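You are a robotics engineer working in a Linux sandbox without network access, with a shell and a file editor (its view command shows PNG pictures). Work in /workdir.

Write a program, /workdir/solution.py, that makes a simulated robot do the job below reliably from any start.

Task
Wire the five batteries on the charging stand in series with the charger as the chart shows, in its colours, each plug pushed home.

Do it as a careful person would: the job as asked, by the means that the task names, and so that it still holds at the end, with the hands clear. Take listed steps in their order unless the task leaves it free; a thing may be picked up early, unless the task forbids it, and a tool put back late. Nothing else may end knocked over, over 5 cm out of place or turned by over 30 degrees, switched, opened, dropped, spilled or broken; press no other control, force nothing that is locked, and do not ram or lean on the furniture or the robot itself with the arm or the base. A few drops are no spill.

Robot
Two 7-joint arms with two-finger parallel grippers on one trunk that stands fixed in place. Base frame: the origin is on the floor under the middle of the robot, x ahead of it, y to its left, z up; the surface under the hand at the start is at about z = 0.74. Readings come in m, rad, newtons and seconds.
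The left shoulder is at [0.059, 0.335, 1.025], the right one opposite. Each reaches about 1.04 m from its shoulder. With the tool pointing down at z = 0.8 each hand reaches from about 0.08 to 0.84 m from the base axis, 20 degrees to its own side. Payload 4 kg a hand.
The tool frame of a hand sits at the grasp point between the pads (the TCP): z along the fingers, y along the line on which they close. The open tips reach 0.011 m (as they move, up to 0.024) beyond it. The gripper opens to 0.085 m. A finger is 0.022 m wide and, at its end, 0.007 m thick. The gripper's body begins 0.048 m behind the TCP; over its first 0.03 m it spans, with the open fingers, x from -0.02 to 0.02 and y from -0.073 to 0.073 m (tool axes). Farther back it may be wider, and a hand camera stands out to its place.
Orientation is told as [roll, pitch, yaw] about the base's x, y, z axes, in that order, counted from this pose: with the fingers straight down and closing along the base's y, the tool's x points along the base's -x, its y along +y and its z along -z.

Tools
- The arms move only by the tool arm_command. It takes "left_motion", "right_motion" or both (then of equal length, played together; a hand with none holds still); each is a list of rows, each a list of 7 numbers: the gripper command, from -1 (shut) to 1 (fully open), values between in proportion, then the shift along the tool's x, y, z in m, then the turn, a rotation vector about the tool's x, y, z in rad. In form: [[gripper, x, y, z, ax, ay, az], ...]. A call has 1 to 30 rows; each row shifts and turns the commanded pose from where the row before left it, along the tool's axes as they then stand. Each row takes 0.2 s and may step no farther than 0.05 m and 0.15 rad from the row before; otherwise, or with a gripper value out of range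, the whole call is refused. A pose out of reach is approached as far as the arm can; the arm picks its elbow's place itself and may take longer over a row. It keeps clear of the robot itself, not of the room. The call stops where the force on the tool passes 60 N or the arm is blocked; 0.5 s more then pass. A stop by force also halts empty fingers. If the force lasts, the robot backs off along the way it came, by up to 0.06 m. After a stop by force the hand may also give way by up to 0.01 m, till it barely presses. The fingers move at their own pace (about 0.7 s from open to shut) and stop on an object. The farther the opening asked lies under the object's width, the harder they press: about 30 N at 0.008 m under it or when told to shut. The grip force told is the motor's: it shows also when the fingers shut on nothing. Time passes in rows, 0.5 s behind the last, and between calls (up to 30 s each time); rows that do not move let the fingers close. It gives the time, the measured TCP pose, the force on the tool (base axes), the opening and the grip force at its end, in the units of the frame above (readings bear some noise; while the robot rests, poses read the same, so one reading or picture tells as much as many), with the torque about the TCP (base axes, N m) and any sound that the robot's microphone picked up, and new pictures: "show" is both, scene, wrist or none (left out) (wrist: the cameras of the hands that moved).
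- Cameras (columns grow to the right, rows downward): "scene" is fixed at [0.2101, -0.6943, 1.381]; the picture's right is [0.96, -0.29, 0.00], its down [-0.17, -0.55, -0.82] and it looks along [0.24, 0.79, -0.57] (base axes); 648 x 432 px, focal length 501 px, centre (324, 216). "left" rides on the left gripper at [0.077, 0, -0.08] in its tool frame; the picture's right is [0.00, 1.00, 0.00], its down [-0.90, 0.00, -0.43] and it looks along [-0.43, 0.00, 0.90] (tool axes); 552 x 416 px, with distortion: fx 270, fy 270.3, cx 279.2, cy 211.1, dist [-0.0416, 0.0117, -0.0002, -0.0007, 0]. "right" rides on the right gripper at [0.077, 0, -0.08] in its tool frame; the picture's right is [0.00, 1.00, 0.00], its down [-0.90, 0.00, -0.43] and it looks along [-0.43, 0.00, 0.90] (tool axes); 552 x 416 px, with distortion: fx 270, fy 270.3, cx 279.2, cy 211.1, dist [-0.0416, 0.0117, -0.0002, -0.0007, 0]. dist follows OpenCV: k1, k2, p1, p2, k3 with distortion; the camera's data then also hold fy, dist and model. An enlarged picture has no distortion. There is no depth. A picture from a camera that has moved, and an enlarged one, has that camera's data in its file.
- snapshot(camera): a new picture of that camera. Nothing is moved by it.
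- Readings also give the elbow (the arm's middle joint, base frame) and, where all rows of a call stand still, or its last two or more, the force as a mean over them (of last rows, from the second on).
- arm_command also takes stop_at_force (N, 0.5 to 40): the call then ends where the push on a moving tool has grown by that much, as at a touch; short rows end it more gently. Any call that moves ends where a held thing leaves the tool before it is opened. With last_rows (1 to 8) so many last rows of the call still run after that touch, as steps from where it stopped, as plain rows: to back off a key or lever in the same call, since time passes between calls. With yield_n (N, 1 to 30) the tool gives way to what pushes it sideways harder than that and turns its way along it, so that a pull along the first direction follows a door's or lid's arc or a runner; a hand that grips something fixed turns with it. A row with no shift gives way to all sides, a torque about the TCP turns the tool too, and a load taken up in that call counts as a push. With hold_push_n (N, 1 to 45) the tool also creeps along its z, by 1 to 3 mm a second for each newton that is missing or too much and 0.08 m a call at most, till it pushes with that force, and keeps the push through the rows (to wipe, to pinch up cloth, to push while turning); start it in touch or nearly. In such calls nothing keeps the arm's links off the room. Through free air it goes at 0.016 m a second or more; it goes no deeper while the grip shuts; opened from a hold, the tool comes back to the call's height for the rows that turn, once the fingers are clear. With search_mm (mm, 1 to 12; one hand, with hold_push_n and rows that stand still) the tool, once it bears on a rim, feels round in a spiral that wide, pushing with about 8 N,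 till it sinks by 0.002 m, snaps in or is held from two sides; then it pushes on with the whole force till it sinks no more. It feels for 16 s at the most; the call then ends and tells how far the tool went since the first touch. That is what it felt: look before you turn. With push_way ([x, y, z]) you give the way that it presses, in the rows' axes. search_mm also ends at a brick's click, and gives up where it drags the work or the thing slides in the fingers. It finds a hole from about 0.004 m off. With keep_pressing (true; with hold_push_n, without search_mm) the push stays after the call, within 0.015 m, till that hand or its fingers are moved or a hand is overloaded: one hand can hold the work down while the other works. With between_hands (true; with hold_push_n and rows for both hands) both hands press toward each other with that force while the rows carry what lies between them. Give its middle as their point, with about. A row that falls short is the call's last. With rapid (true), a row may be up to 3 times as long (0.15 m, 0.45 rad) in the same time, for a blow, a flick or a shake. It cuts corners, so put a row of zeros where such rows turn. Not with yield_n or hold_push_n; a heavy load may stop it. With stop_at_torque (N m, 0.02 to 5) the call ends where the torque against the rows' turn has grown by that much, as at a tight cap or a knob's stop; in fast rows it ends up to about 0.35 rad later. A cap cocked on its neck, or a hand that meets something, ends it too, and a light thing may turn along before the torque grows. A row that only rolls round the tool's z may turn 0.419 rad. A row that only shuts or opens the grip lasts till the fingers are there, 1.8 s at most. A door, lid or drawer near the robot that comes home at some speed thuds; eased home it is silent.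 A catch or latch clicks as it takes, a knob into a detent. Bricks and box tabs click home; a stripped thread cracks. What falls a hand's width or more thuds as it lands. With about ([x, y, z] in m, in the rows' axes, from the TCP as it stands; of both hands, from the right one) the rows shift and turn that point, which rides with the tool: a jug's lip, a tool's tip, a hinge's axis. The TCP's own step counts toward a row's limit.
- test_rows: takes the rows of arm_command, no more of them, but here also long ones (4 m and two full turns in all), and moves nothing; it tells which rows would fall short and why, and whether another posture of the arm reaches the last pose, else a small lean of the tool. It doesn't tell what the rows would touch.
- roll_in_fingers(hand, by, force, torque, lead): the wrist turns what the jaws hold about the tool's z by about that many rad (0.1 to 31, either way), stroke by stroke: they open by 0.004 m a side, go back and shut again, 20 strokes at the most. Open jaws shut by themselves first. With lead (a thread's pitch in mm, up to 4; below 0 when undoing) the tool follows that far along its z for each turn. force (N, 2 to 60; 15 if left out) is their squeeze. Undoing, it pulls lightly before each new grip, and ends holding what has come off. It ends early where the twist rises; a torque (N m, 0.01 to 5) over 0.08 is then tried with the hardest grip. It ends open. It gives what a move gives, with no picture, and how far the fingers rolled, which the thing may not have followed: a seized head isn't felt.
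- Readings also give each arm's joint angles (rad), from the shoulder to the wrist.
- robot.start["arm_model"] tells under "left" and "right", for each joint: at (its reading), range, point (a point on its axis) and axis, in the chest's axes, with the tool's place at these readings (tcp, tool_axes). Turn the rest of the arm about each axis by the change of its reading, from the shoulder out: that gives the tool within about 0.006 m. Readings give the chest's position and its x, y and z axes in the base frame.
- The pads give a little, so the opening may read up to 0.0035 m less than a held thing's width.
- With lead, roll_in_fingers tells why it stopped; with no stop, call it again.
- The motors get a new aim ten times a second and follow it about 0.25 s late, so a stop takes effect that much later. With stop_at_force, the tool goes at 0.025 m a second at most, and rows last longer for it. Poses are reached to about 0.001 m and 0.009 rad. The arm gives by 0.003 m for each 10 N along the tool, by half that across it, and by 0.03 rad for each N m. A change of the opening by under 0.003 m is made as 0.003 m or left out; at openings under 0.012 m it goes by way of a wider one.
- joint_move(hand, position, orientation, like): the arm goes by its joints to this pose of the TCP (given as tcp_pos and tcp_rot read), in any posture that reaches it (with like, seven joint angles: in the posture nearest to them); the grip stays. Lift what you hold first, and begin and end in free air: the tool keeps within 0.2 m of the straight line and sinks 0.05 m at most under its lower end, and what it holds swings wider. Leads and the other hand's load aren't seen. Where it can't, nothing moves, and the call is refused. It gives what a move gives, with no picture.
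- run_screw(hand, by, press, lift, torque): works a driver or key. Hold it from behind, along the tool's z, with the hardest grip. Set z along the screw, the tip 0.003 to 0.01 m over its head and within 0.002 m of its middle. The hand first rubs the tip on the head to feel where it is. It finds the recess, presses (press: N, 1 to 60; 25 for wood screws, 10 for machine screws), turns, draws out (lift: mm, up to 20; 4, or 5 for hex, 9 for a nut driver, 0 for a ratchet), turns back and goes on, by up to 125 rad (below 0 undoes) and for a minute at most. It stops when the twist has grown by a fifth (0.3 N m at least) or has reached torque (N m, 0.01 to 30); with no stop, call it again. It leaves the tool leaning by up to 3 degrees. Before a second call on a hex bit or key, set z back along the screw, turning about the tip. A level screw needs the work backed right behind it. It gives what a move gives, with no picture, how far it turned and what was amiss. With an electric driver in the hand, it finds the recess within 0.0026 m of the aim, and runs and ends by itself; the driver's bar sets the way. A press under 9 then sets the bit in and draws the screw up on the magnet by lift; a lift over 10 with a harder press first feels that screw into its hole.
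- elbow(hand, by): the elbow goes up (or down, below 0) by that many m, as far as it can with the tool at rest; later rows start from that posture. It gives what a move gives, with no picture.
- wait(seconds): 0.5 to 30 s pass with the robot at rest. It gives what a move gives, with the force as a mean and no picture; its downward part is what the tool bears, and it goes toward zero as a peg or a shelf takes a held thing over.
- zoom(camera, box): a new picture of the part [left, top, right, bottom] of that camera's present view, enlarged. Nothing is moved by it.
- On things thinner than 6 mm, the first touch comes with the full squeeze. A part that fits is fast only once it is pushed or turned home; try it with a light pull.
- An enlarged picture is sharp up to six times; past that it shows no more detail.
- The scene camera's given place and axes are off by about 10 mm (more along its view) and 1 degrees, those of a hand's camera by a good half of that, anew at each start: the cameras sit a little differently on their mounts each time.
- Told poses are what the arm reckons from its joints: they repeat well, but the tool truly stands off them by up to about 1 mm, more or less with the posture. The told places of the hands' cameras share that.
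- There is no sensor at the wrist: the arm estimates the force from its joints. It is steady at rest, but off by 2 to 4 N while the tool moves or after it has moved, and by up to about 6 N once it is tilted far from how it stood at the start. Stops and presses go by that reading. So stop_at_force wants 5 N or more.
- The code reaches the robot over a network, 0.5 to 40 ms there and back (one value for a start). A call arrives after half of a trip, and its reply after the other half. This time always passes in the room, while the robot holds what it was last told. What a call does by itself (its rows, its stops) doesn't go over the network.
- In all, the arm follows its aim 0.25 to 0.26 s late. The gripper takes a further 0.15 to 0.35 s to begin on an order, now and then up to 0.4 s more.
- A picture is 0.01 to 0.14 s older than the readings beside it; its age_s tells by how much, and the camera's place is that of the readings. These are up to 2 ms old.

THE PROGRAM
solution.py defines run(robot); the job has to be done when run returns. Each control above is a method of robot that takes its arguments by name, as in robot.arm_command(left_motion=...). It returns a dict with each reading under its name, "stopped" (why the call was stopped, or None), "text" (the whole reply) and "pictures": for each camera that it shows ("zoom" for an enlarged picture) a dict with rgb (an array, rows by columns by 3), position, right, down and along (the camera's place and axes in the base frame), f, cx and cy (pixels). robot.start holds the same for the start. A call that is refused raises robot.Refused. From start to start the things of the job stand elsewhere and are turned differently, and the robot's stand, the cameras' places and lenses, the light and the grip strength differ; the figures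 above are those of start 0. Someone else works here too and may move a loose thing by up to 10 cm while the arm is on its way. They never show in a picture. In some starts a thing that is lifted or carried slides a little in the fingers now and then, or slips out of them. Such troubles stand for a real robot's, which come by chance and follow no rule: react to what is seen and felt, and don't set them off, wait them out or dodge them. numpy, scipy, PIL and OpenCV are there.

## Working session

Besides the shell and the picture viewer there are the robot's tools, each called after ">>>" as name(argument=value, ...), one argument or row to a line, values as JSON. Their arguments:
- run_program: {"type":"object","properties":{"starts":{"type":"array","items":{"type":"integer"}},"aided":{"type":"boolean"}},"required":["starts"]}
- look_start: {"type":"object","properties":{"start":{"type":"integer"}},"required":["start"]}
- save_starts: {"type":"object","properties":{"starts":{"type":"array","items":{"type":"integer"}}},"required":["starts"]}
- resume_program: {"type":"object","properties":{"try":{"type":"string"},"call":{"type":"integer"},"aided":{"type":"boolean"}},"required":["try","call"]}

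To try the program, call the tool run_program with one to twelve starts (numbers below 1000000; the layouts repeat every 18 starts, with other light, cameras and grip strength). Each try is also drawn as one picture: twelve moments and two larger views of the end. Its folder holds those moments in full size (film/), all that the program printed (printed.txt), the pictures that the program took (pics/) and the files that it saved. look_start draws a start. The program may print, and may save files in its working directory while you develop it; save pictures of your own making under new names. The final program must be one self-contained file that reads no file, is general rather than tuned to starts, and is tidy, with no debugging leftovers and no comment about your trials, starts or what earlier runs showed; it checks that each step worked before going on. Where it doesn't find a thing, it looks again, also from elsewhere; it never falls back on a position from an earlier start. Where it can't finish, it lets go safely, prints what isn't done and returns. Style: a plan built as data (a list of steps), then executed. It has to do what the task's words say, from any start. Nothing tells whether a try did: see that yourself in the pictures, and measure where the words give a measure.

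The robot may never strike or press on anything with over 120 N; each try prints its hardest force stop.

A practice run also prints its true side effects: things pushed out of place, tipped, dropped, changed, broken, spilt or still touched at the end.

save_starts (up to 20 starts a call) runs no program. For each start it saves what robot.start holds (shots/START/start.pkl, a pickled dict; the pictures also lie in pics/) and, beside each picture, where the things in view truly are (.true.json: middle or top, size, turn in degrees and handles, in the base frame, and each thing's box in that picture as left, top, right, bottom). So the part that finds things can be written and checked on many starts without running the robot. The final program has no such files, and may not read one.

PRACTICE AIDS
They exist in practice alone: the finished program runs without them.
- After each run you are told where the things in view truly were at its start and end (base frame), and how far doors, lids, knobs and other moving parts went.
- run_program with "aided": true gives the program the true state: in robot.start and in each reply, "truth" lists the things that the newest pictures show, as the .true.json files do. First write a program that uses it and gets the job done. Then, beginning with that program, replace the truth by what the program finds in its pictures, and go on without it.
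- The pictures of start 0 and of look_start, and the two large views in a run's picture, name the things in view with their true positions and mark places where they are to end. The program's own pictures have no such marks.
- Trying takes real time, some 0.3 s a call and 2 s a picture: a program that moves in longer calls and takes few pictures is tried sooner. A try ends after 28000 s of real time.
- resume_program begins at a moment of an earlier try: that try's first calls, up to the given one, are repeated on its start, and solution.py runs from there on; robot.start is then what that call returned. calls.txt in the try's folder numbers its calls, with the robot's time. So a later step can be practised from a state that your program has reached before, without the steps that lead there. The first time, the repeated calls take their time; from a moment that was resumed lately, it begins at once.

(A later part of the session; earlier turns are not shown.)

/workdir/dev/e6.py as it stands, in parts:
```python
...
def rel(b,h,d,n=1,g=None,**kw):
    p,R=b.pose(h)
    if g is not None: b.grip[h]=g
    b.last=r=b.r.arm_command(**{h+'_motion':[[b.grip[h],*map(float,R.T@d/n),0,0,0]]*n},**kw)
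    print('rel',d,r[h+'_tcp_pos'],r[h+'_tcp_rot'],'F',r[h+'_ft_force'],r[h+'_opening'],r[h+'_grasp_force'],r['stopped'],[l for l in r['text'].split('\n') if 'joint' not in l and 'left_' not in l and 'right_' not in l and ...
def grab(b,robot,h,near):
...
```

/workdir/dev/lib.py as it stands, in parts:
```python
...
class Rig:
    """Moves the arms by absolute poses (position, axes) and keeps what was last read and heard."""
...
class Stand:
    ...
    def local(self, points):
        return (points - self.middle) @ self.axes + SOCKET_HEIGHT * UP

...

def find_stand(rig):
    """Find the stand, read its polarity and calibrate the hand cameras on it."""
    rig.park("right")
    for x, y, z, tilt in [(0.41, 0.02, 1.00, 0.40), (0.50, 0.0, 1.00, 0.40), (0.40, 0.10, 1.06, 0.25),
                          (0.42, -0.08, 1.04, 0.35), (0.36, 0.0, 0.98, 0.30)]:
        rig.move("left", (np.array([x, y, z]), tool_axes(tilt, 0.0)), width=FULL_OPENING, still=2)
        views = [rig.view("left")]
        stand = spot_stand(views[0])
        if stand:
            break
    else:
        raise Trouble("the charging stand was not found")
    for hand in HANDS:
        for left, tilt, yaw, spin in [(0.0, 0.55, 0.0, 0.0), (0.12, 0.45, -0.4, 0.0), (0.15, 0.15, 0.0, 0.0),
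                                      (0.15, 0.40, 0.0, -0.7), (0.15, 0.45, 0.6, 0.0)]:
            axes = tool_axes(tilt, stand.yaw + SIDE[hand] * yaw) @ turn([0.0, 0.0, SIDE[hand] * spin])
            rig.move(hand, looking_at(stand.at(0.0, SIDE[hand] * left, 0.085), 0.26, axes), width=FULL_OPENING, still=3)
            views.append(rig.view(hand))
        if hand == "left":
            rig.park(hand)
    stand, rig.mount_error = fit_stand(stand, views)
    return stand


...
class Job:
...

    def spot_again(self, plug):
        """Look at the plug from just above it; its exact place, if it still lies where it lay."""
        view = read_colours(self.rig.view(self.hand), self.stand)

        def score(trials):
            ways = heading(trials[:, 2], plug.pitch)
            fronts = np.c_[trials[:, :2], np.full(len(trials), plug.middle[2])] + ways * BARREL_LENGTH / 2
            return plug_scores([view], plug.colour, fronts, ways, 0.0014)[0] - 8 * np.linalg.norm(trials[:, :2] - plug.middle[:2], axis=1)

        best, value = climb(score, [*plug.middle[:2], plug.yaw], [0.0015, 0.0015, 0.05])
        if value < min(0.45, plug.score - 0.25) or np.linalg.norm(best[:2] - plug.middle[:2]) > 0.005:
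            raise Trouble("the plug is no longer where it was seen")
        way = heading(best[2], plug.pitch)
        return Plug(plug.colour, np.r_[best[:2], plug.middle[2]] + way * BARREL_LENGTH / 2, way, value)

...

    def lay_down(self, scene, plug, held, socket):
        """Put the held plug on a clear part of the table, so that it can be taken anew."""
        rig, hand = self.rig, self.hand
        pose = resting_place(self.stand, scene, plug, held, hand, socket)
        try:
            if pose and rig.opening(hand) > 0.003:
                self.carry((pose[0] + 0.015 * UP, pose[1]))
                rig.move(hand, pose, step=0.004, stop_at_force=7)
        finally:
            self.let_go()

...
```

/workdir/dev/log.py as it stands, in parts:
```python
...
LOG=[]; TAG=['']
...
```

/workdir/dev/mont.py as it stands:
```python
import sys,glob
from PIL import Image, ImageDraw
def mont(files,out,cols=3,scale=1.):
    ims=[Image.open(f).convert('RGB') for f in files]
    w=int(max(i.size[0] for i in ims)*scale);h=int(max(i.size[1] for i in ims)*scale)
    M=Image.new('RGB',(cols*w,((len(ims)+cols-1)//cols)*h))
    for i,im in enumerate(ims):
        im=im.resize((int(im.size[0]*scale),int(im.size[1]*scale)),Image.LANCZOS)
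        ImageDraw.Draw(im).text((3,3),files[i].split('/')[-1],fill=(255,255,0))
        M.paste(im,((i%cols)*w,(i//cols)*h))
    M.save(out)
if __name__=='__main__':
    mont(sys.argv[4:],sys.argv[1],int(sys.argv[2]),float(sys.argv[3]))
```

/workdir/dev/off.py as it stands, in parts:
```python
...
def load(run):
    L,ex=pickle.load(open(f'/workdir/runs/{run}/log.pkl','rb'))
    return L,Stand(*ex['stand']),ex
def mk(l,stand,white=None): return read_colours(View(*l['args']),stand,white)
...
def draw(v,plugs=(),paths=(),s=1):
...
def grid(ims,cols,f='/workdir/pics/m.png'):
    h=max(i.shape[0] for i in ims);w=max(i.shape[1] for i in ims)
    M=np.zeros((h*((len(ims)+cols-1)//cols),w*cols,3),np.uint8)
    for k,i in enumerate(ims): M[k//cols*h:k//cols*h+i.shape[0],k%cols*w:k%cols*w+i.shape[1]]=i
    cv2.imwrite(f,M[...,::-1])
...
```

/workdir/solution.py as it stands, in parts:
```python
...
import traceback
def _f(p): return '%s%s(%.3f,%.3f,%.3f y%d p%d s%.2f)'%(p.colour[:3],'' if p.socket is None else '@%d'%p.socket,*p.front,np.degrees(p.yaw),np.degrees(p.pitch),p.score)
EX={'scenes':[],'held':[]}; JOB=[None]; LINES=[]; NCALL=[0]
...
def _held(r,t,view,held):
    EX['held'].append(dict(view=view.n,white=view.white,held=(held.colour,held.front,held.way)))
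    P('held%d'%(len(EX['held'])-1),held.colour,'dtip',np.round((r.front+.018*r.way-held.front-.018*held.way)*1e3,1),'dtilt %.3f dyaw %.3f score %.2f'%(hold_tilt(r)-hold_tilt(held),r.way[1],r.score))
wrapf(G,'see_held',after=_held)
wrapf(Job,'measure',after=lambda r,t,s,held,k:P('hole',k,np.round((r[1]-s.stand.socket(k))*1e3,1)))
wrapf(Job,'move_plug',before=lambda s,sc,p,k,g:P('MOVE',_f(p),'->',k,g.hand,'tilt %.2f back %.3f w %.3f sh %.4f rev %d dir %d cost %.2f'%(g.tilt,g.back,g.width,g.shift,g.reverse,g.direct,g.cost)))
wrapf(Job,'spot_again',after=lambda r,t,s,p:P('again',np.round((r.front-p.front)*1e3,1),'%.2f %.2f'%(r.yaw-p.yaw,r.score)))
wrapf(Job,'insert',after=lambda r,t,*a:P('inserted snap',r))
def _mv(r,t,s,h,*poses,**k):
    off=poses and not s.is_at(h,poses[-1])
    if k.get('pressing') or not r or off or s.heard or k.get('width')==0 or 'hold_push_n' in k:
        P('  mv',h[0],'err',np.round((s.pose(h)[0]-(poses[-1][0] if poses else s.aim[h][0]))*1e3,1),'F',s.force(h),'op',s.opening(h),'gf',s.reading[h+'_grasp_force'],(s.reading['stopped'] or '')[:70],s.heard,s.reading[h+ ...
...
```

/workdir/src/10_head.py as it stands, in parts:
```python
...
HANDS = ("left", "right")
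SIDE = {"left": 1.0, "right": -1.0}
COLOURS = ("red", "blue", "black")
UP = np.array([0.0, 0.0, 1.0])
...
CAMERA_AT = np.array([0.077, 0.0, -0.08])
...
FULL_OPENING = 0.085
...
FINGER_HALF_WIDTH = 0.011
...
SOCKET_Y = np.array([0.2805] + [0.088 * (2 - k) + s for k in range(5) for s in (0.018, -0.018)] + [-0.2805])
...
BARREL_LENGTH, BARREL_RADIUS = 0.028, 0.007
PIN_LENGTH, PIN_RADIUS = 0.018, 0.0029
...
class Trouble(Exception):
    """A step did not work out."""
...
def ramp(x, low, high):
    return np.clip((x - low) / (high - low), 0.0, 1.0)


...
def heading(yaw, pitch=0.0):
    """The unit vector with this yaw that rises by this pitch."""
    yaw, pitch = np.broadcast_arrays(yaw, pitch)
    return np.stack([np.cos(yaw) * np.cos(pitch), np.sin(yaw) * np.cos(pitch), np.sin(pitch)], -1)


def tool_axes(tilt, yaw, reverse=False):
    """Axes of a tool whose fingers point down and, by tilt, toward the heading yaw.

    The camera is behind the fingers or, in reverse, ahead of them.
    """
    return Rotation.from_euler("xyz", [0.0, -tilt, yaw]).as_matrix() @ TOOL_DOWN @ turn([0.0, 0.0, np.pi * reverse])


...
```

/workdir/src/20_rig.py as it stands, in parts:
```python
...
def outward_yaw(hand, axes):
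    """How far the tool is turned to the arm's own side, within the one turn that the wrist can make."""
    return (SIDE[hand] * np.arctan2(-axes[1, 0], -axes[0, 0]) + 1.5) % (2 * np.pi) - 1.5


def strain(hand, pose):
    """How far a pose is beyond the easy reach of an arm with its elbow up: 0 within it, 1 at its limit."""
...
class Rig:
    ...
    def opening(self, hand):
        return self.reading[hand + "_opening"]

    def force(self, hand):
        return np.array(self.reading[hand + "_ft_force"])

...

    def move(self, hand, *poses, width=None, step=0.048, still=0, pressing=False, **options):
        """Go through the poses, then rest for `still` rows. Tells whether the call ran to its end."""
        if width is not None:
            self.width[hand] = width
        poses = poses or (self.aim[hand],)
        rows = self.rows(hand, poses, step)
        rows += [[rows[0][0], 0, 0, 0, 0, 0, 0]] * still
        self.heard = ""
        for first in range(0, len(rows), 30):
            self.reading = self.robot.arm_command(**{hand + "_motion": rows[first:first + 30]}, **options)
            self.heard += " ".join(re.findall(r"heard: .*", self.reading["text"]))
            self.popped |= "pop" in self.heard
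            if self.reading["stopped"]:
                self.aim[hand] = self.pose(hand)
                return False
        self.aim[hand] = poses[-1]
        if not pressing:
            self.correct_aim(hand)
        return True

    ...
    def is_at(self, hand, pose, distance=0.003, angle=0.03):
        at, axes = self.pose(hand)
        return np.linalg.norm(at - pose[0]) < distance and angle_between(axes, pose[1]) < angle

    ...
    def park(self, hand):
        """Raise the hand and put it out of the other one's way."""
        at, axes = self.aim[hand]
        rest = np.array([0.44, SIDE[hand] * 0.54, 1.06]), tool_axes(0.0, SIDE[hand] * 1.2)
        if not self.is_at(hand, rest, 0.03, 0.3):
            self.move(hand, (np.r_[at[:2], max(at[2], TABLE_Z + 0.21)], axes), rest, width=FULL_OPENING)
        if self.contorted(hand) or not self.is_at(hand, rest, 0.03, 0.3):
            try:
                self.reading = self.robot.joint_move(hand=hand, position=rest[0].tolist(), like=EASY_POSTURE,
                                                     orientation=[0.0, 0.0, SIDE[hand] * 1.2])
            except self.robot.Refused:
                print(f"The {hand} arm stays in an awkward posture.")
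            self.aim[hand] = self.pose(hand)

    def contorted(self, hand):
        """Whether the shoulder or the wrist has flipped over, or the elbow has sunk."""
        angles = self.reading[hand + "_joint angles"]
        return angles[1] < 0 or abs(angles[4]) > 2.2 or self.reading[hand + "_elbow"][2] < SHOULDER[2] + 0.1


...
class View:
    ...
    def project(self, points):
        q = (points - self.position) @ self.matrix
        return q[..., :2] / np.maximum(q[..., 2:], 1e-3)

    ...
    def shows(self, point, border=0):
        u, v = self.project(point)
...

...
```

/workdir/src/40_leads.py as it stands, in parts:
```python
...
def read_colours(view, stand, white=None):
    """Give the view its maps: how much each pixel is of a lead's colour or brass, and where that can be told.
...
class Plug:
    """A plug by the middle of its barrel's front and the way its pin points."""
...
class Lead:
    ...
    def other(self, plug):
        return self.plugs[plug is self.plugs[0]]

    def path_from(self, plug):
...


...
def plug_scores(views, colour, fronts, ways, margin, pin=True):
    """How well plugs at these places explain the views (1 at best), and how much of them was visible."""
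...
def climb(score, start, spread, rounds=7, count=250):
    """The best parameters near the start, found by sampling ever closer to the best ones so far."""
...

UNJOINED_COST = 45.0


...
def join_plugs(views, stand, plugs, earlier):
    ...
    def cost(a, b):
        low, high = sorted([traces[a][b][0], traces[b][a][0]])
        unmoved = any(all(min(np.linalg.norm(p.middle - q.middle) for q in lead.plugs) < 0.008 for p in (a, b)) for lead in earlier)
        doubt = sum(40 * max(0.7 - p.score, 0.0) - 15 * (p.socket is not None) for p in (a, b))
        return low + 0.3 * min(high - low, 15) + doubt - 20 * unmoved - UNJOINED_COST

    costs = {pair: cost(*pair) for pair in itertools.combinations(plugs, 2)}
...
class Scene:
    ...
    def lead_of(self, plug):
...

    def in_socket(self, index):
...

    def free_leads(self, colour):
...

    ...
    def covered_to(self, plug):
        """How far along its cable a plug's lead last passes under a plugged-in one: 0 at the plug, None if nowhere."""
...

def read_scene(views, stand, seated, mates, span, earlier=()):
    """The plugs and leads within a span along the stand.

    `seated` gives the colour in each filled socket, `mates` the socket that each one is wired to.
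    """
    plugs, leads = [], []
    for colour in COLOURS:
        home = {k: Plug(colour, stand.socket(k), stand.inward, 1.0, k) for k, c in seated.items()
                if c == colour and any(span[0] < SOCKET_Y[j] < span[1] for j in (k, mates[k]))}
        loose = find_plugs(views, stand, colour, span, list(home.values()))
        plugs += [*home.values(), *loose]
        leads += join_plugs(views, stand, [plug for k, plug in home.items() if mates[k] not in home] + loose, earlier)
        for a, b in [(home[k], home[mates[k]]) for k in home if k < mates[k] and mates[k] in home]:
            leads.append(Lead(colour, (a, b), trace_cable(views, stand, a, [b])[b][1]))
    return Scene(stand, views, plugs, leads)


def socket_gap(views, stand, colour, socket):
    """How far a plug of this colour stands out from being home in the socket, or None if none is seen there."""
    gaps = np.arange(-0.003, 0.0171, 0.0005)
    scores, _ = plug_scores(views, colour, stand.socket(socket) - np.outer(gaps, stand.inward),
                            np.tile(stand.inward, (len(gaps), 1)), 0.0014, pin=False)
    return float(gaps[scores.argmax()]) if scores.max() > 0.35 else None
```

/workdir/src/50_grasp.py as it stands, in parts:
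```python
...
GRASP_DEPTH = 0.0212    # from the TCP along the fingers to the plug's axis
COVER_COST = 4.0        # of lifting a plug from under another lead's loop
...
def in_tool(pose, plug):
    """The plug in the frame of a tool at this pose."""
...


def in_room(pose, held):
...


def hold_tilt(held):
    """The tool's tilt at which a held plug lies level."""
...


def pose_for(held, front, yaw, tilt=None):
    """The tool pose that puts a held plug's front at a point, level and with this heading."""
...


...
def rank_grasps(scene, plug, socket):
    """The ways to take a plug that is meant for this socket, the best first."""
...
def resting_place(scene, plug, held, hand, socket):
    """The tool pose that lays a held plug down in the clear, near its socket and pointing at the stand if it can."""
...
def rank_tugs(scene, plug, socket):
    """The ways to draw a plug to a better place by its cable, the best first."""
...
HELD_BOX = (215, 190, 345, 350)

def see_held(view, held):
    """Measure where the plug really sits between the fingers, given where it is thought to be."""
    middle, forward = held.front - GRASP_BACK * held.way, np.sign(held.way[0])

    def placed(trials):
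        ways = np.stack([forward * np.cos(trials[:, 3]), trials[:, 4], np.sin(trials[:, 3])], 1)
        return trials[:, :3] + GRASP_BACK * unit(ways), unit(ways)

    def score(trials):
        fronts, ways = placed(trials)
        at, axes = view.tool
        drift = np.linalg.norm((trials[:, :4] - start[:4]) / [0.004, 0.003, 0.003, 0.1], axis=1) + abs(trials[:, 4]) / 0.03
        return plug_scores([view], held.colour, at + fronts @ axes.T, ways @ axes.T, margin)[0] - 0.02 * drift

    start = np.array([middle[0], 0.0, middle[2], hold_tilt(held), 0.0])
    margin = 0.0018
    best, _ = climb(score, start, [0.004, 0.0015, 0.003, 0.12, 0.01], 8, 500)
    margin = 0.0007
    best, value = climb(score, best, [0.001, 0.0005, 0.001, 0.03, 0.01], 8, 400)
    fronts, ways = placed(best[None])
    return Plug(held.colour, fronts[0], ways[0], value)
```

```bash
cd /workdir && python3 - <<'E'
def sub(f,a,b,n=1):
    s=open(f).read(); assert s.count(a)>=1,(f,a); open(f,'w').write(s.replace(a,b,n))
l='src/40_leads.py'
sub(l,'''UNJOINED_COST = 45.0
''','''UNJOINED_COST = {"red": 90.0, "blue": 45.0, "black": 90.0}    # high where a colour has only one lead
''')
sub(l,'- UNJOINED_COST\n','- UNJOINED_COST[a.colour]\n')
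E
cat > src/60_job.py <<'E'
# ---------------------------------------------------------------- the plan

@dataclass
class Step:
    """Join two sockets with a lead of this colour, which was last seen at `near` along the stand."""
    colour: str
    sockets: tuple
    near: float = 0.0

    @property
    def middle(self):
        return float(SOCKET_Y[list(self.sockets)].mean())


def socket_name(stand, index):
    owner = "the charger" if index in (0, 11) else f"battery {(index + 1) // 2}"
    return f"{'plus' if stand.plus[index] else 'minus'} of {owner}"


def build_plan(stand):
    """The chart: red from the charger's plus to plus of 1, blue from each minus to the next plus, black from
    minus of 5 to the charger's minus. Worked from the middle outward, no lead has to cross a finished one."""
    plus = [k for k in range(1, 11) if stand.plus[k]]
    minus = [k for k in range(1, 11) if not stand.plus[k]]
    steps = ([Step("red", (0, plus[0]))] + [Step("blue", pair) for pair in zip(minus, plus[1:])]
             + [Step("black", (minus[-1], 11))])
    return sorted(steps, key=lambda step: abs(step.middle))


def share_out(plan, scene):
    """Give each step a lead of its colour, in the order in which they lie along the stand."""
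    for colour in COLOURS:
        steps = sorted((step for step in plan if step.colour == colour), key=lambda step: step.middle)
        places = sorted(scene.stand.local(lead.path[[0, -1]])[:, 1].mean() for lead in scene.free_leads(colour))
        for k, step in enumerate(steps):
            step.near = float(places[k]) if len(places) == len(steps) else step.middle


# ---------------------------------------------------------------- doing it

CARRY_HEIGHT = 0.095
STANDOFF = 0.026
SURE_MARGIN = 6.0
HOME_GAP = 0.0025


class Job:
    def __init__(self, robot):
        self.rig = Rig(robot)
        self.hand = "right"
        self.stand = None
        self.mates = {}
        self.seated = {}
        self.known_leads = []
        self.white = {}
        self.failures = []
        self.tugs = 0
        self.random = np.random.default_rng(0)

    # ------------------------------------------------------------ getting about and looking

    def use(self, hand):
        """Work on with this hand; the other one makes room."""
        if hand != self.hand:
            self.rig.park(self.hand)
            self.hand = hand
        return hand

    def travel(self, pose, width=FULL_OPENING):
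        """Take the empty hand to a pose, passing above the stand and the leads. Tells whether it got there."""
        rig, hand, safe = self.rig, self.hand, self.stand.table + 0.16
        for again in (False, True):
            if again or rig.contorted(hand):
                rig.park(hand)
            route = [(np.r_[at[:2], safe], axes) for at, axes in [rig.aim[hand], pose] if at[2] < safe]
            rig.move(hand, *route, pose, width=width, still=2)
            if rig.is_at(hand, pose) and not rig.contorted(hand):
                break
        return rig.is_at(hand, pose)

    def look(self, inward, left, height, tilt, reverse=False):
        """A view from a camera at this place over the table, or as near to it as the arm gets with ease."""
        stand, hand, poses = self.stand, self.hand, []
        for give in sorted(np.arange(-0.4, 0.61, 0.05), key=abs):
            axes = tool_axes(tilt + give * (0.4 if give < 0 else 1), stand.yaw + SIDE[hand] * 0.15 * (not reverse), reverse)
            poses.append((stand.at(inward - 0.15 * give, left, height - 0.1 * abs(give)) - axes @ CAMERA_AT, axes))
        self.travel(min(poses, key=lambda pose: max(strain(hand, pose), 0.6)))
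        view = read_colours(self.rig.view(hand), stand)
        self.white[hand] = view.white
        return view

    def views_around(self, left, wide, vary):
        if SIDE[self.hand] * left < -0.06:
            self.use(HANDS[left < 0])
        places = np.array([(-0.15, left + wide, 0.34, -0.25), (-0.27, left, 0.33, -0.08), (-0.15, left - wide, 0.34, -0.25)])
        places[:, :2] += vary * self.random.uniform(-1, 1, (3, 2))
        return [self.look(*place) for place in places[::1 if self.stand.local(self.rig.aim[self.hand][0])[1] > left else -1]]

    def read(self, views, span):
        scene = read_scene(views, self.stand, self.seated, self.mates, span, self.known_leads)
        self.known_leads += [lead for lead in scene.leads if not lead.anchored and lead.margin > 20]
        return scene

    def survey(self, left=None, vary=0.0):
        """The scene around this place along the stand, or all of it, from places varied by up to `vary`."""
        if left is None:
            sides = SIDE[self.hand] * np.array([1, -1])
            return self.read([view for side in sides for view in self.views_around(side * 0.19, 0.13, vary)], (-0.55, 0.55))
        return self.read(self.views_around(left, 0.11, vary), (left - 0.3, left + 0.3))

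    def closer_look(self, scene, lead):
        """The scene again, with more views from nearer and from other sides of a lead that is in doubt."""
        inward, left, _ = self.stand.local(lead.path).mean(0)
        views = [self.look(inward + a, left + b, 0.26, tilt) for a, b, tilt in [(-0.07, 0.07, -0.05), (0.0, -0.05, -0.35)]]
        return self.read(scene.views + views, (left - 0.35, left + 0.35))

    def spot_again(self, plug):
        """Look at the plug from just above it; its exact place, if it still lies where it lay."""
        view = read_colours(self.rig.view(self.hand), self.stand)

        def score(trials):
            ways = heading(trials[:, 2], plug.pitch)
            fronts = np.c_[trials[:, :2], np.full(len(trials), plug.middle[2])] + ways * BARREL_LENGTH / 2
            return plug_scores([view], plug.colour, fronts, ways, 0.0014)[0] - 8 * np.linalg.norm(trials[:, :2] - plug.middle[:2], axis=1)

        best, value = climb(score, [*plug.middle[:2], plug.yaw], [0.0015, 0.0015, 0.05])
        if value < min(0.45, plug.score - 0.25) or np.linalg.norm(best[:2] - plug.middle[:2]) > 0.005:
            raise Trouble("the plug is no longer where it was seen")
        way = heading(best[2], plug.pitch)
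        return Plug(plug.colour, np.r_[best[:2], plug.middle[2]] + way * BARREL_LENGTH / 2, way, value)

    # ------------------------------------------------------------ choosing

    def candidates(self, step, scene):
        """The plugs that could be moved next for this step, each with its socket and a cost."""
        filled = [k for k in step.sockets if k in self.seated]
        if filled:
            first = scene.in_socket(filled[0])
            lead = scene.lead_of(first)
            return [(lead.other(first), self.mates[filled[0]], 0.0)] if lead else []
        options = []
        for lead in scene.free_leads(step.colour):
            plugs = sorted(lead.plugs, key=lambda plug: -self.stand.local(lead.path_from(plug)[14])[1])
            left = self.stand.local(lead.path[[0, -1]])[:, 1].mean()
            for plug, socket, side in zip(plugs, step.sockets, (1, -1)):
                beneath = ramp(plug.pitch - lead.other(plug).pitch, 0.04, 0.08)
                options.append((plug, socket, 25 * abs(left - step.near) + 1.5 * beneath - np.clip(8 * side * (step.middle - left), -0.5, 0.5)))
        return [option for option in options if option[2] < min(cost for _, _, cost in options) + 3]

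    def choose(self, step, scene):
        """The best next move for this step: a plug, its socket and a grasp or a tug. None if there is none."""
        def tried(plug, grasp):
            return sum(0.7 + 0.7 * (old.hand == grasp.hand) + 1.4 * (abs(old.tilt - grasp.tilt) < 0.05) + 0.7 * (old.back == grasp.back)
                       for place, old in self.failures if np.linalg.norm(plug.front - place) < 0.015)

        moves = []
        for plug, socket, cost in self.candidates(step, scene):
            cover = COVER_COST * (scene.covered_to(plug) is not None)
            ways = [(grasp.cost + cover + tried(plug, grasp), grasp) for grasp in rank_grasps(scene, plug, socket)]
            if all(own > 2.0 for own, _ in ways):
                ways += [(tug.cost + 1.0 + self.tugs * self.random.uniform(0.3, 0.9), tug) for tug in rank_tugs(scene, plug, socket)]
            moves += [(cost + own + 0.15 * (way.hand != self.hand), plug, socket, way) for own, way in ways]
        return min(moves, key=lambda move: move[0])[1:] if moves else None

    # ------------------------------------------------------------ handling

    def hover(self, pose, width):
        at, axes = pose
        if not self.travel((at - 0.075 * axes[:, 2], axes), width):
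            raise Trouble("the hand does not get there")

    def close_in(self, pose):
        """Go down from above a pose, feeling for anything in the way, and shut the fingers."""
        rig, hand, (at, axes) = self.rig, self.hand, pose
        rig.move(hand, (at - 0.022 * axes[:, 2], axes), step=0.02)
        for _ in range(2):
            rig.move(hand, pose, step=0.004, stop_at_force=8)
            if rig.is_at(hand, pose, 0.004):
                rig.move(hand, width=0.0)
                return
        self.let_go()
        raise Trouble("something is in the way of the fingers")

    def let_go(self):
        """Open the fingers a little and draw them back the way they came."""
        rig, hand = self.rig, self.hand
        rig.move(hand, width=max(0.023, rig.width[hand]))
        at, axes = rig.aim[hand]
        rig.move(hand, (at - 0.07 * axes[:, 2], axes), step=0.024)

    def pull_clear(self, tug):
        rig, hand = self.rig, self.use(tug.hand)
        self.tugs += 1
        self.hover(tug.pinch, tug.width)
        self.close_in(tug.pinch)
        caught = 0.001 < rig.opening(hand) < 0.012
        if caught:
            rig.move(hand, *tug.route, step=0.005, stop_at_force=9)
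        self.let_go()
        if not caught:
            raise Trouble("the fingers did not shut on the cable")

    def take(self, plug, grasp):
        """Grip the plug and lift it; gives its place in the tool's frame."""
        rig, stand, hand = self.rig, self.stand, self.use(grasp.hand)
        self.hover(grasp.pose(stand, plug), grasp.width)
        plug = self.spot_again(plug)
        at, axes = grasp.pose(stand, plug)
        self.close_in((at, axes))
        held = in_tool(rig.pose(hand), plug)
        held.front[1] = 0.0
        if 0.007 < rig.opening(hand) < 0.022:
            lifted = at - 0.03 * axes[:, 2]
            top = max(stand.table + CARRY_HEIGHT + at[2] - plug.middle[2], lifted[2])
            rig.move(hand, (lifted, axes), (np.r_[lifted[:2], top], axes), step=0.015)
        if not 0.007 < rig.opening(hand) < 0.022:
            self.let_go()
            raise Trouble("the fingers do not hold the plug")
        return held

    def carry(self, pose):
        """Take the held plug over the other leads to above a pose, then down to it."""
        rig, hand = self.rig, self.hand
        at, axes = rig.aim[hand]
        height = max(self.stand.table + CARRY_HEIGHT + GRASP_DEPTH, pose[0][2])
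        route = [(np.r_[at[:2], height], axes)] if at[2] < height - 0.01 else []
        rig.move(hand, *route, (np.r_[pose[0][:2], height], pose[1]), pose, step=0.022, still=3)
        if rig.opening(hand) < 0.007:
            raise Trouble("the plug slipped out of the fingers")
        if not rig.is_at(hand, pose):
            raise Trouble("the hand does not get there with the plug")

    def lay_down(self, scene, plug, held, socket):
        """Put the held plug on a clear part of the table, so that it can be taken anew."""
        rig, hand = self.rig, self.hand
        try:
            pose = resting_place(scene, plug, held, hand, socket) if rig.opening(hand) > 0.003 else None
            if pose:
                self.carry((pose[0] + 0.015 * UP, pose[1]))
                rig.move(hand, pose, step=0.004, stop_at_force=7)
        finally:
            self.let_go()

    def measure(self, held):
        """Where the plug now sits in the fingers."""
        seen = see_held(read_colours(self.rig.view(self.hand, HELD_BOX), self.stand, self.white[self.hand]), held)
        held = replace(held, front=held.front.copy())
        if abs(seen.front[1]) > 0.001:
            held.front[1] = seen.front[1]
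        return held

    def insert(self, held, socket):
        """Push the held plug into the socket and let go; tells whether it was heard to snap home."""
        rig, stand, hand = self.rig, self.stand, self.hand

        def pose_at(depth):
            return pose_for(held, hole + (depth - PIN_LENGTH) * stand.inward, stand.yaw)

        def depth():
            return (in_room(rig.pose(hand), held).front - hole) @ stand.inward + PIN_LENGTH

        hole = stand.socket(socket)
        self.carry(pose_at(-STANDOFF))
        held = self.measure(held)
        rig.move(hand, pose_at(-0.003), step=0.012, still=1)
        rig.move(hand, pose_at(0.018), step=0.003, stop_at_force=11, pressing=True)
        if depth() < 0.008:
            rig.move(hand, still=2, hold_push_n=12, search_mm=5, push_way=held.way.tolist(), pressing=True)
            rig.aim[hand] = rig.pose(hand)
            hole = in_room(rig.pose(hand), held).front - (depth() - PIN_LENGTH) * stand.inward
        if depth() < 0.008:
            rig.move(hand, pose_at(-STANDOFF), step=0.012)
            raise Trouble("the pin did not find the hole")
        snapped = "snap" in rig.heard
        for reach in (0.028, 0.032, 0.036):
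            if not snapped and depth() < PIN_LENGTH + 0.001 and -rig.force(hand) @ stand.inward < 30:
                rig.move(hand, pose_at(reach), step=0.004, pressing=True)
                snapped = "snap" in rig.heard
        rig.move(hand, rig.pose(hand), step=0.008, pressing=True)
        self.let_go()
        return snapped

    def press_home(self, socket, gap):
        """Push a plug that stands out of its socket by the back of its barrel; tells whether it snapped home."""
        rig, stand = self.rig, self.stand
        axes = tool_axes(0.1, stand.yaw)
        at = stand.socket(socket) - (gap + BARREL_LENGTH + FINGER_HALF_WIDTH + 0.003) * stand.inward - 0.016 * axes[:, 2]
        hand = self.use(min(HANDS, key=lambda hand: strain(hand, (at, axes)) + 0.3 * (hand != self.hand)))
        self.hover((at, axes), 0.02)
        self.close_in((at, axes))
        for reach in np.arange(0.016, 0.04, 0.005):
            rig.move(hand, (at + (gap + reach) * stand.inward, axes), step=0.004, pressing=True)
            snapped = "snap" in rig.heard
            if snapped or -rig.force(hand) @ stand.inward > 36:
                break
        rig.move(hand, rig.pose(hand), step=0.008, pressing=True)
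        self.let_go()
        return snapped

    def move_plug(self, scene, plug, socket, grasp):
        held = self.take(plug, grasp)
        if not grasp.direct or not 0.0115 < self.rig.opening(self.hand) < 0.0165:
            self.lay_down(scene, plug, held, socket)
            return
        try:
            snapped = self.insert(held, socket)
        except Trouble:
            self.lay_down(scene, plug, held, socket)
            raise
        self.seated[socket] = plug.colour
        if not snapped and not self.press_home(socket, 0.006):
            self.inspect([socket])

    # ------------------------------------------------------------ checking and running the plan

    def gap_at(self, socket):
        """See from above how far the plug stands out of its socket; None if it is not in it."""
        if SIDE[self.hand] * SOCKET_Y[socket] < -0.05:
            self.use(HANDS[int(SOCKET_Y[socket] < 0)])
        return socket_gap([self.look(-0.02, SOCKET_Y[socket], 0.26, 0.44, True)], self.stand, self.seated[socket], socket)

    def inspect(self, sockets):
        """Look at these sockets, press home the plugs that stand out and give up those that came out.
        Gives the sockets whose plugs were not seen to be home."""
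        self.rig.popped, amiss = False, []
        for socket in sorted(sockets, key=lambda k: -SIDE[self.hand] * SOCKET_Y[k]):
            gap = self.gap_at(socket)
            if gap is None:
                del self.seated[socket]
            elif gap > HOME_GAP:
                self.press_home(socket, gap)
            if gap is None or gap > HOME_GAP:
                amiss.append(socket)
        return amiss

    def wire(self, step):
        """Carry out one step of the plan, looking afresh before every move."""
        lost, self.tugs = 0, 0
        for _ in range(14):
            if self.rig.popped:
                self.inspect(list(self.seated))
            missing = [k for k in step.sockets if k not in self.seated]
            if not missing:
                return
            scene = self.survey(None if lost % 2 else (step.middle + step.near) / 2, 0.04 * (lost > 0))
            choice = self.choose(step, scene)
            if choice and scene.lead_of(choice[0]).margin < SURE_MARGIN:
                scene = self.closer_look(scene, scene.lead_of(choice[0]))
                choice = self.choose(step, scene)
            lost = 0 if choice else lost + 1
            if choice is None:
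                continue
            plug, socket, way = choice
            step.near = float(self.stand.local(scene.lead_of(plug).path[[0, -1]])[:, 1].mean())
            try:
                if isinstance(way, Tug):
                    self.pull_clear(way)
                else:
                    self.move_plug(scene, plug, socket, way)
            except Trouble as trouble:
                print(f"The {step.colour} plug for {socket_name(self.stand, socket)}: {trouble}. Looking again.")
                if isinstance(way, Grasp):
                    self.failures.append((plug.front, way))

    def do(self):
        """Build the plan and carry it out. Gives what is not done."""
        self.stand = find_stand(self.rig)
        plan = build_plan(self.stand)
        self.mates = {k: other for step in plan for k, other in itertools.permutations(step.sockets)}
        share_out(plan, self.survey())
        for _ in range(3):
            for step in plan:
                self.wire(step)
            amiss = self.inspect(list(self.seated))
            if not amiss and len(self.seated) == len(self.mates):
                break
        return [f"the {step.colour} plug is not home in {socket_name(self.stand, k)}"
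                for step in plan for k in step.sockets if k in amiss or k not in self.seated]


def run(robot):
    job = Job(robot)
    try:
        undone = job.do()
    except (Trouble, robot.Refused) as trouble:
        undone = [f"the wiring was broken off, {trouble}"]
    for hand in HANDS:
        job.rig.park(hand)
    print("Not done: " + "; ".join(undone) + "." if undone else "All twelve plugs are home, wired as the chart shows.")
E
cat > dev/t2.py <<'E'
import traceback
def _f(p): return '%s%s(%.3f,%.3f,%.3f y%d p%d s%.2f)'%(p.colour[:3],'',*p.front,np.degrees(p.yaw),np.degrees(p.pitch),p.score) if p.socket is None else '@%d'%p.socket
EX={'scenes':[],'held':[],'gaps':[],'joints':[]}; JOB=[None]; LINES=[]; NCALL=[0]
def P(*a):
    LINES.append('[%4.0fs c%d v%d] '%(JOB[0].rig.reading['time'],NCALL[0],len(LOG))+' '.join(map(str,a)))
_print=print
def print(*a): P('PRINT',*a); _print(*a)
def wrapf(owner,name,before=None,after=None):
    f=owner[name] if isinstance(owner,dict) else getattr(owner,name)
    def g(*a,**k):
        if before: before(*a,**k)
        t=time.process_time(); r=f(*a,**k)
        if after: after(r,time.process_time()-t,*a,**k)
        return r
    owner.__setitem__(name,g) if isinstance(owner,dict) else setattr(owner,name,g)
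G=globals()
def _scene(r,t,views,stand,seated,mates,span,earlier=()):
    EX['scenes'].append(dict(views=[v.n for v in views],seated=dict(seated),span=span,mates=mates,earlier=[[(p.colour,p.front,p.way) for p in l.plugs] for l in earlier]))
    P('scene%d'%(len(EX['scenes'])-1),'%.1fs'%t,' | '.join(_f(l.plugs[0])+'-'+_f(l.plugs[1])+' m%.0f'%l.margin for l in r.leads if any(p.socket is None for p in l.plugs)),'LONE',[_f(p) for p in r.plugs if not r.lead_of(p)])
wrapf(G,'read_scene',after=_scene)
wrapf(G,'share_out',after=lambda r,t,plan,sc:P('plan',[(s.colour,s.sockets,round(s.near,2)) for s in plan]))
wrapf(G,'find_stand',after=lambda r,t,rig:(EX.update(stand=(r.middle,r.yaw,r.plus),mount=rig.mount_error),P('stand',r.middle,round(r.yaw,4))))
def _held(r,t,view,held):
    EX['held'].append(dict(view=view.n,white=view.white,held=(held.colour,held.front,held.way)))
    P('held%d'%(len(EX['held'])-1),held.colour,'dtip',np.round((r.front+.018*r.way-held.front-.018*held.way)*1e3,1),'dtilt %.3f dyaw %.3f score %.2f'%(hold_tilt(r)-hold_tilt(held),r.way[1],r.score))
wrapf(G,'see_held',after=_held)
wrapf(G,'socket_gap',after=lambda r,t,views,stand,c,k:(EX['gaps'].append(([v.n for v in views],c,k)),P('gap',k,c,r if r is None else round(r*1e3,1))))
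def _choice(r,t,s,step,sc):
    if r is None: return P('CHOICE none')
    p,k,g=r; cov=sc.covered_to(p)
    if isinstance(g,Tug): P('TUG %.1fs'%t,_f(p),'->',k,g.hand,'cov',cov,'pinch',g.pinch[0],'to',g.route[-1][0],'yaw %.2f %.2f cost %.2f'%(outward_yaw(g.hand,g.pinch[1]),outward_yaw(g.hand,g.route[-1][1]),g.cost))
    else: P('MOVE %.1fs'%t,_f(p),'->',k,g.hand,'cov',cov,'tilt %.2f back %.3f w %.3f sh %.4f rev %d dir %d cost %.2f'%(g.tilt,g.back,g.width,g.shift,g.reverse,g.direct,g.cost))
wrapf(Job,'choose',after=_choice)
wrapf(Job,'spot_again',after=lambda r,t,s,p:P('again',np.round((r.front-p.front)*1e3,1),'%.2f %.2f'%(r.yaw-p.yaw,r.score)))
wrapf(Job,'insert',after=lambda r,t,*a:P('inserted snap',r))
wrapf(Job,'press_home',after=lambda r,t,s,k,g:P('PRESSED',k,'snap',r))
wrapf(Job,'lay_down',after=lambda r,t,*a:P('LAID'))
def _mv(r,t,s,h,*poses,**k):
    off=poses and not s.is_at(h,poses[-1])
    EX['joints'].append((NCALL[0],h,s.reading[h+'_joint angles'],s.reading[h+'_elbow'],s.pose(h),strain(h,s.pose(h))))
    if k.get('pressing') or not r or off or s.heard or k.get('width')==0 or 'hold_push_n' in k:
        P('  mv' if k.get('pressing') or k.get('width')==0 else '  ODD',h[0],'err',np.round((s.pose(h)[0]-(poses[-1][0] if poses else s.aim[h][0]))*1e3,1),'F',s.force(h),'op',s.opening(h),'gf',s.reading[h+'_grasp_force'],(s.reading['stopped'] or '')[:70],s.heard,s.reading[h+'_joint angles'] if off and not k.get('pressing') else '')
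    if 'search_mm' in k: P('SEARCH',s.reading['text'][:400].replace('\n',' / '))
wrapf(Rig,'move',after=_mv)
class Count:
    def __init__(s,r): s._r=r; s.start=r.start; s.Refused=r.Refused
    def __getattr__(s,n):
        f=getattr(s._r,n)
        def g(*a,**k):
            NCALL[0]+=1
            if n=='joint_move': P('JOINTMOVE',k['hand'],JOB[0].rig.reading[k['hand']+'_joint angles'])
            return f(*a,**k)
        return g
_init=Job.__init__
def _i(s,r): JOB[0]=s; _init(s,r)
Job.__init__=_i
MAIN=[run]
def run(robot):
    t=time.time()
    try: MAIN[0](Count(robot))
    except Exception: P(traceback.format_exc()); _print(traceback.format_exc()[-600:])
    finally:
        P('real',round(time.time()-t)); _print('real',round(time.time()-t))
        open('log.txt','w').write('\n'.join(LINES)+'\n'); pickle.dump((LOG,EX),open('log.pkl','wb'))
E
cat >> dev/off.py <<'E'

def scene_of(L,stand,ex,si):
    sc=ex['scenes'][si]; views=[mk(L[n],stand) for n in sc['views']]
    mates=sc.get('mates') or {k:o for s in build_plan(stand) for k,o in itertools.permutations(s.sockets)}
    earlier=[Lead('',tuple(Plug(*p) for p in l),None) for l in sc.get('earlier',[])]
    return read_scene(views,stand,sc['seated'],mates,sc['span'],earlier)
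E
cat > dev/o3.py <<'E'
exec(open('/workdir/dev/off.py').read())
run,si=sys.argv[1],int(sys.argv[2])
L,stand,ex=load(run); t=time.time(); s=scene_of(L,stand,ex,si); print(time.time()-t)
extra=[]
for p in s.plugs:
    if p.socket is not None: continue
    l=s.lead_of(p)
    print(p.colour,p.front,round(np.degrees(p.yaw)),round(np.degrees(p.pitch)),round(p.score,2),l and (l.other(p).socket,round(l.margin),s.covered_to(p)))
    if l and len(sys.argv)>3 and p.colour==sys.argv[3]:
        t=time.time(); g=rank_grasps(s,p,int(sys.argv[4])); t1=time.time(); u=rank_tugs(s,p,int(sys.argv[4]))
        print('  ',round(t1-t,1),g[:1]); 
        if u: print('  ',round(time.time()-t1,1),u[0].hand,u[0].pinch[0],u[0].route[-1][0],round(u[0].cost,2),[round(outward_yaw(u[0].hand,r[1]),2) for r in u[0].route]); extra.append(np.array([a+b[:,2]*.024 for a,b in u[0].route]))
ims=[draw(v,s.plugs,[l.path for l in s.leads],1.0) for v in s.views]
for im,v in zip(ims,s.views):
    for e in extra: q=v.project(e).astype(int); cv2.arrowedLine(im,tuple(map(int,q[0])),tuple(map(int,q[-1])),(0,0,0),1,tipLength=.1)
grid(ims,3)
E
python3 dev/o3.py 009_start2 7 red 0; cp pics/m.png pics/a.png; python3 dev/o3.py 009_start2 22 blue 10; cp pics/m.png pics/b.png;  python3 dev/o3.py 009_start2 27 blue 10; cp pics/m.png pics/c.png; python3 dev/mont.py pics/m.png 1 1 pics/a.png pics/b.png pics/c.png
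```

```text
3.7776501178741455
red [0.4738 0.0153 0.7472] 14 -1 0.87 (None, 87, 0.015)
   0.2 [Grasp(hand='left', tilt=0.2850869130661923, reverse=False, back=0.017, width=0.026, shift=-0.004, direct=True, cost=np.float64(0.7322472460838416))]
   0.9 right [ 0.403  -0.003   0.7661] [0.403  0.167  0.7741] 1.63 [np.float64(-0.31), np.float64(0.39), np.float64(0.89), np.float64(1.18), np.float64(1.34)]
red [0.4664 0.0532 0.7472] 16 0 0.76 (None, 87, 0.0)
   0.1 [Grasp(hand='left', tilt=0.29244139850843737, reverse=False, back=0.017, width=0.024, shift=0, direct=True, cost=np.float64(0.42113886727220423))]
   0.8 right [0.3764 0.0318 0.7661] [0.3764 0.2018 0.7741] 1.05 [np.float64(-0.19), np.float64(0.35), np.float64(0.79), np.float64(1.09), np.float64(1.29)]
4.361310243606567
red [0.4641 0.0456 0.7589] 24 -18 0.58 None
blue [ 0.507  -0.12    0.7472] 78 -16 0.66 (8, 50, 0.02)
   0.2 []
   1.4 right [ 0.4919 -0.1882  0.7828] [ 0.3717 -0.3084  0.7908] 1.83 [np.float64(1.74), np.float64(2.0), np.float64(2.14), np.float64(2.22), np.float64(2.26)]
blue [ 0.581  -0.0822  0.7518] 175 -10 0.41 None
4.557050943374634
red [0.4654 0.0493 0.7538] 23 -11 0.67 None
blue [ 0.5587 -0.2505  0.7481] -17 -20 0.69 (8, 57, 0.24)
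   0.2 []
   1.6 right [ 0.4928 -0.2269  0.7945] [ 0.4004 -0.2651  0.8025] 5.97 [np.float64(0.45), np.float64(0.24), np.float64(0.08), np.float64(-0.03), np.float64(-0.11)]
```

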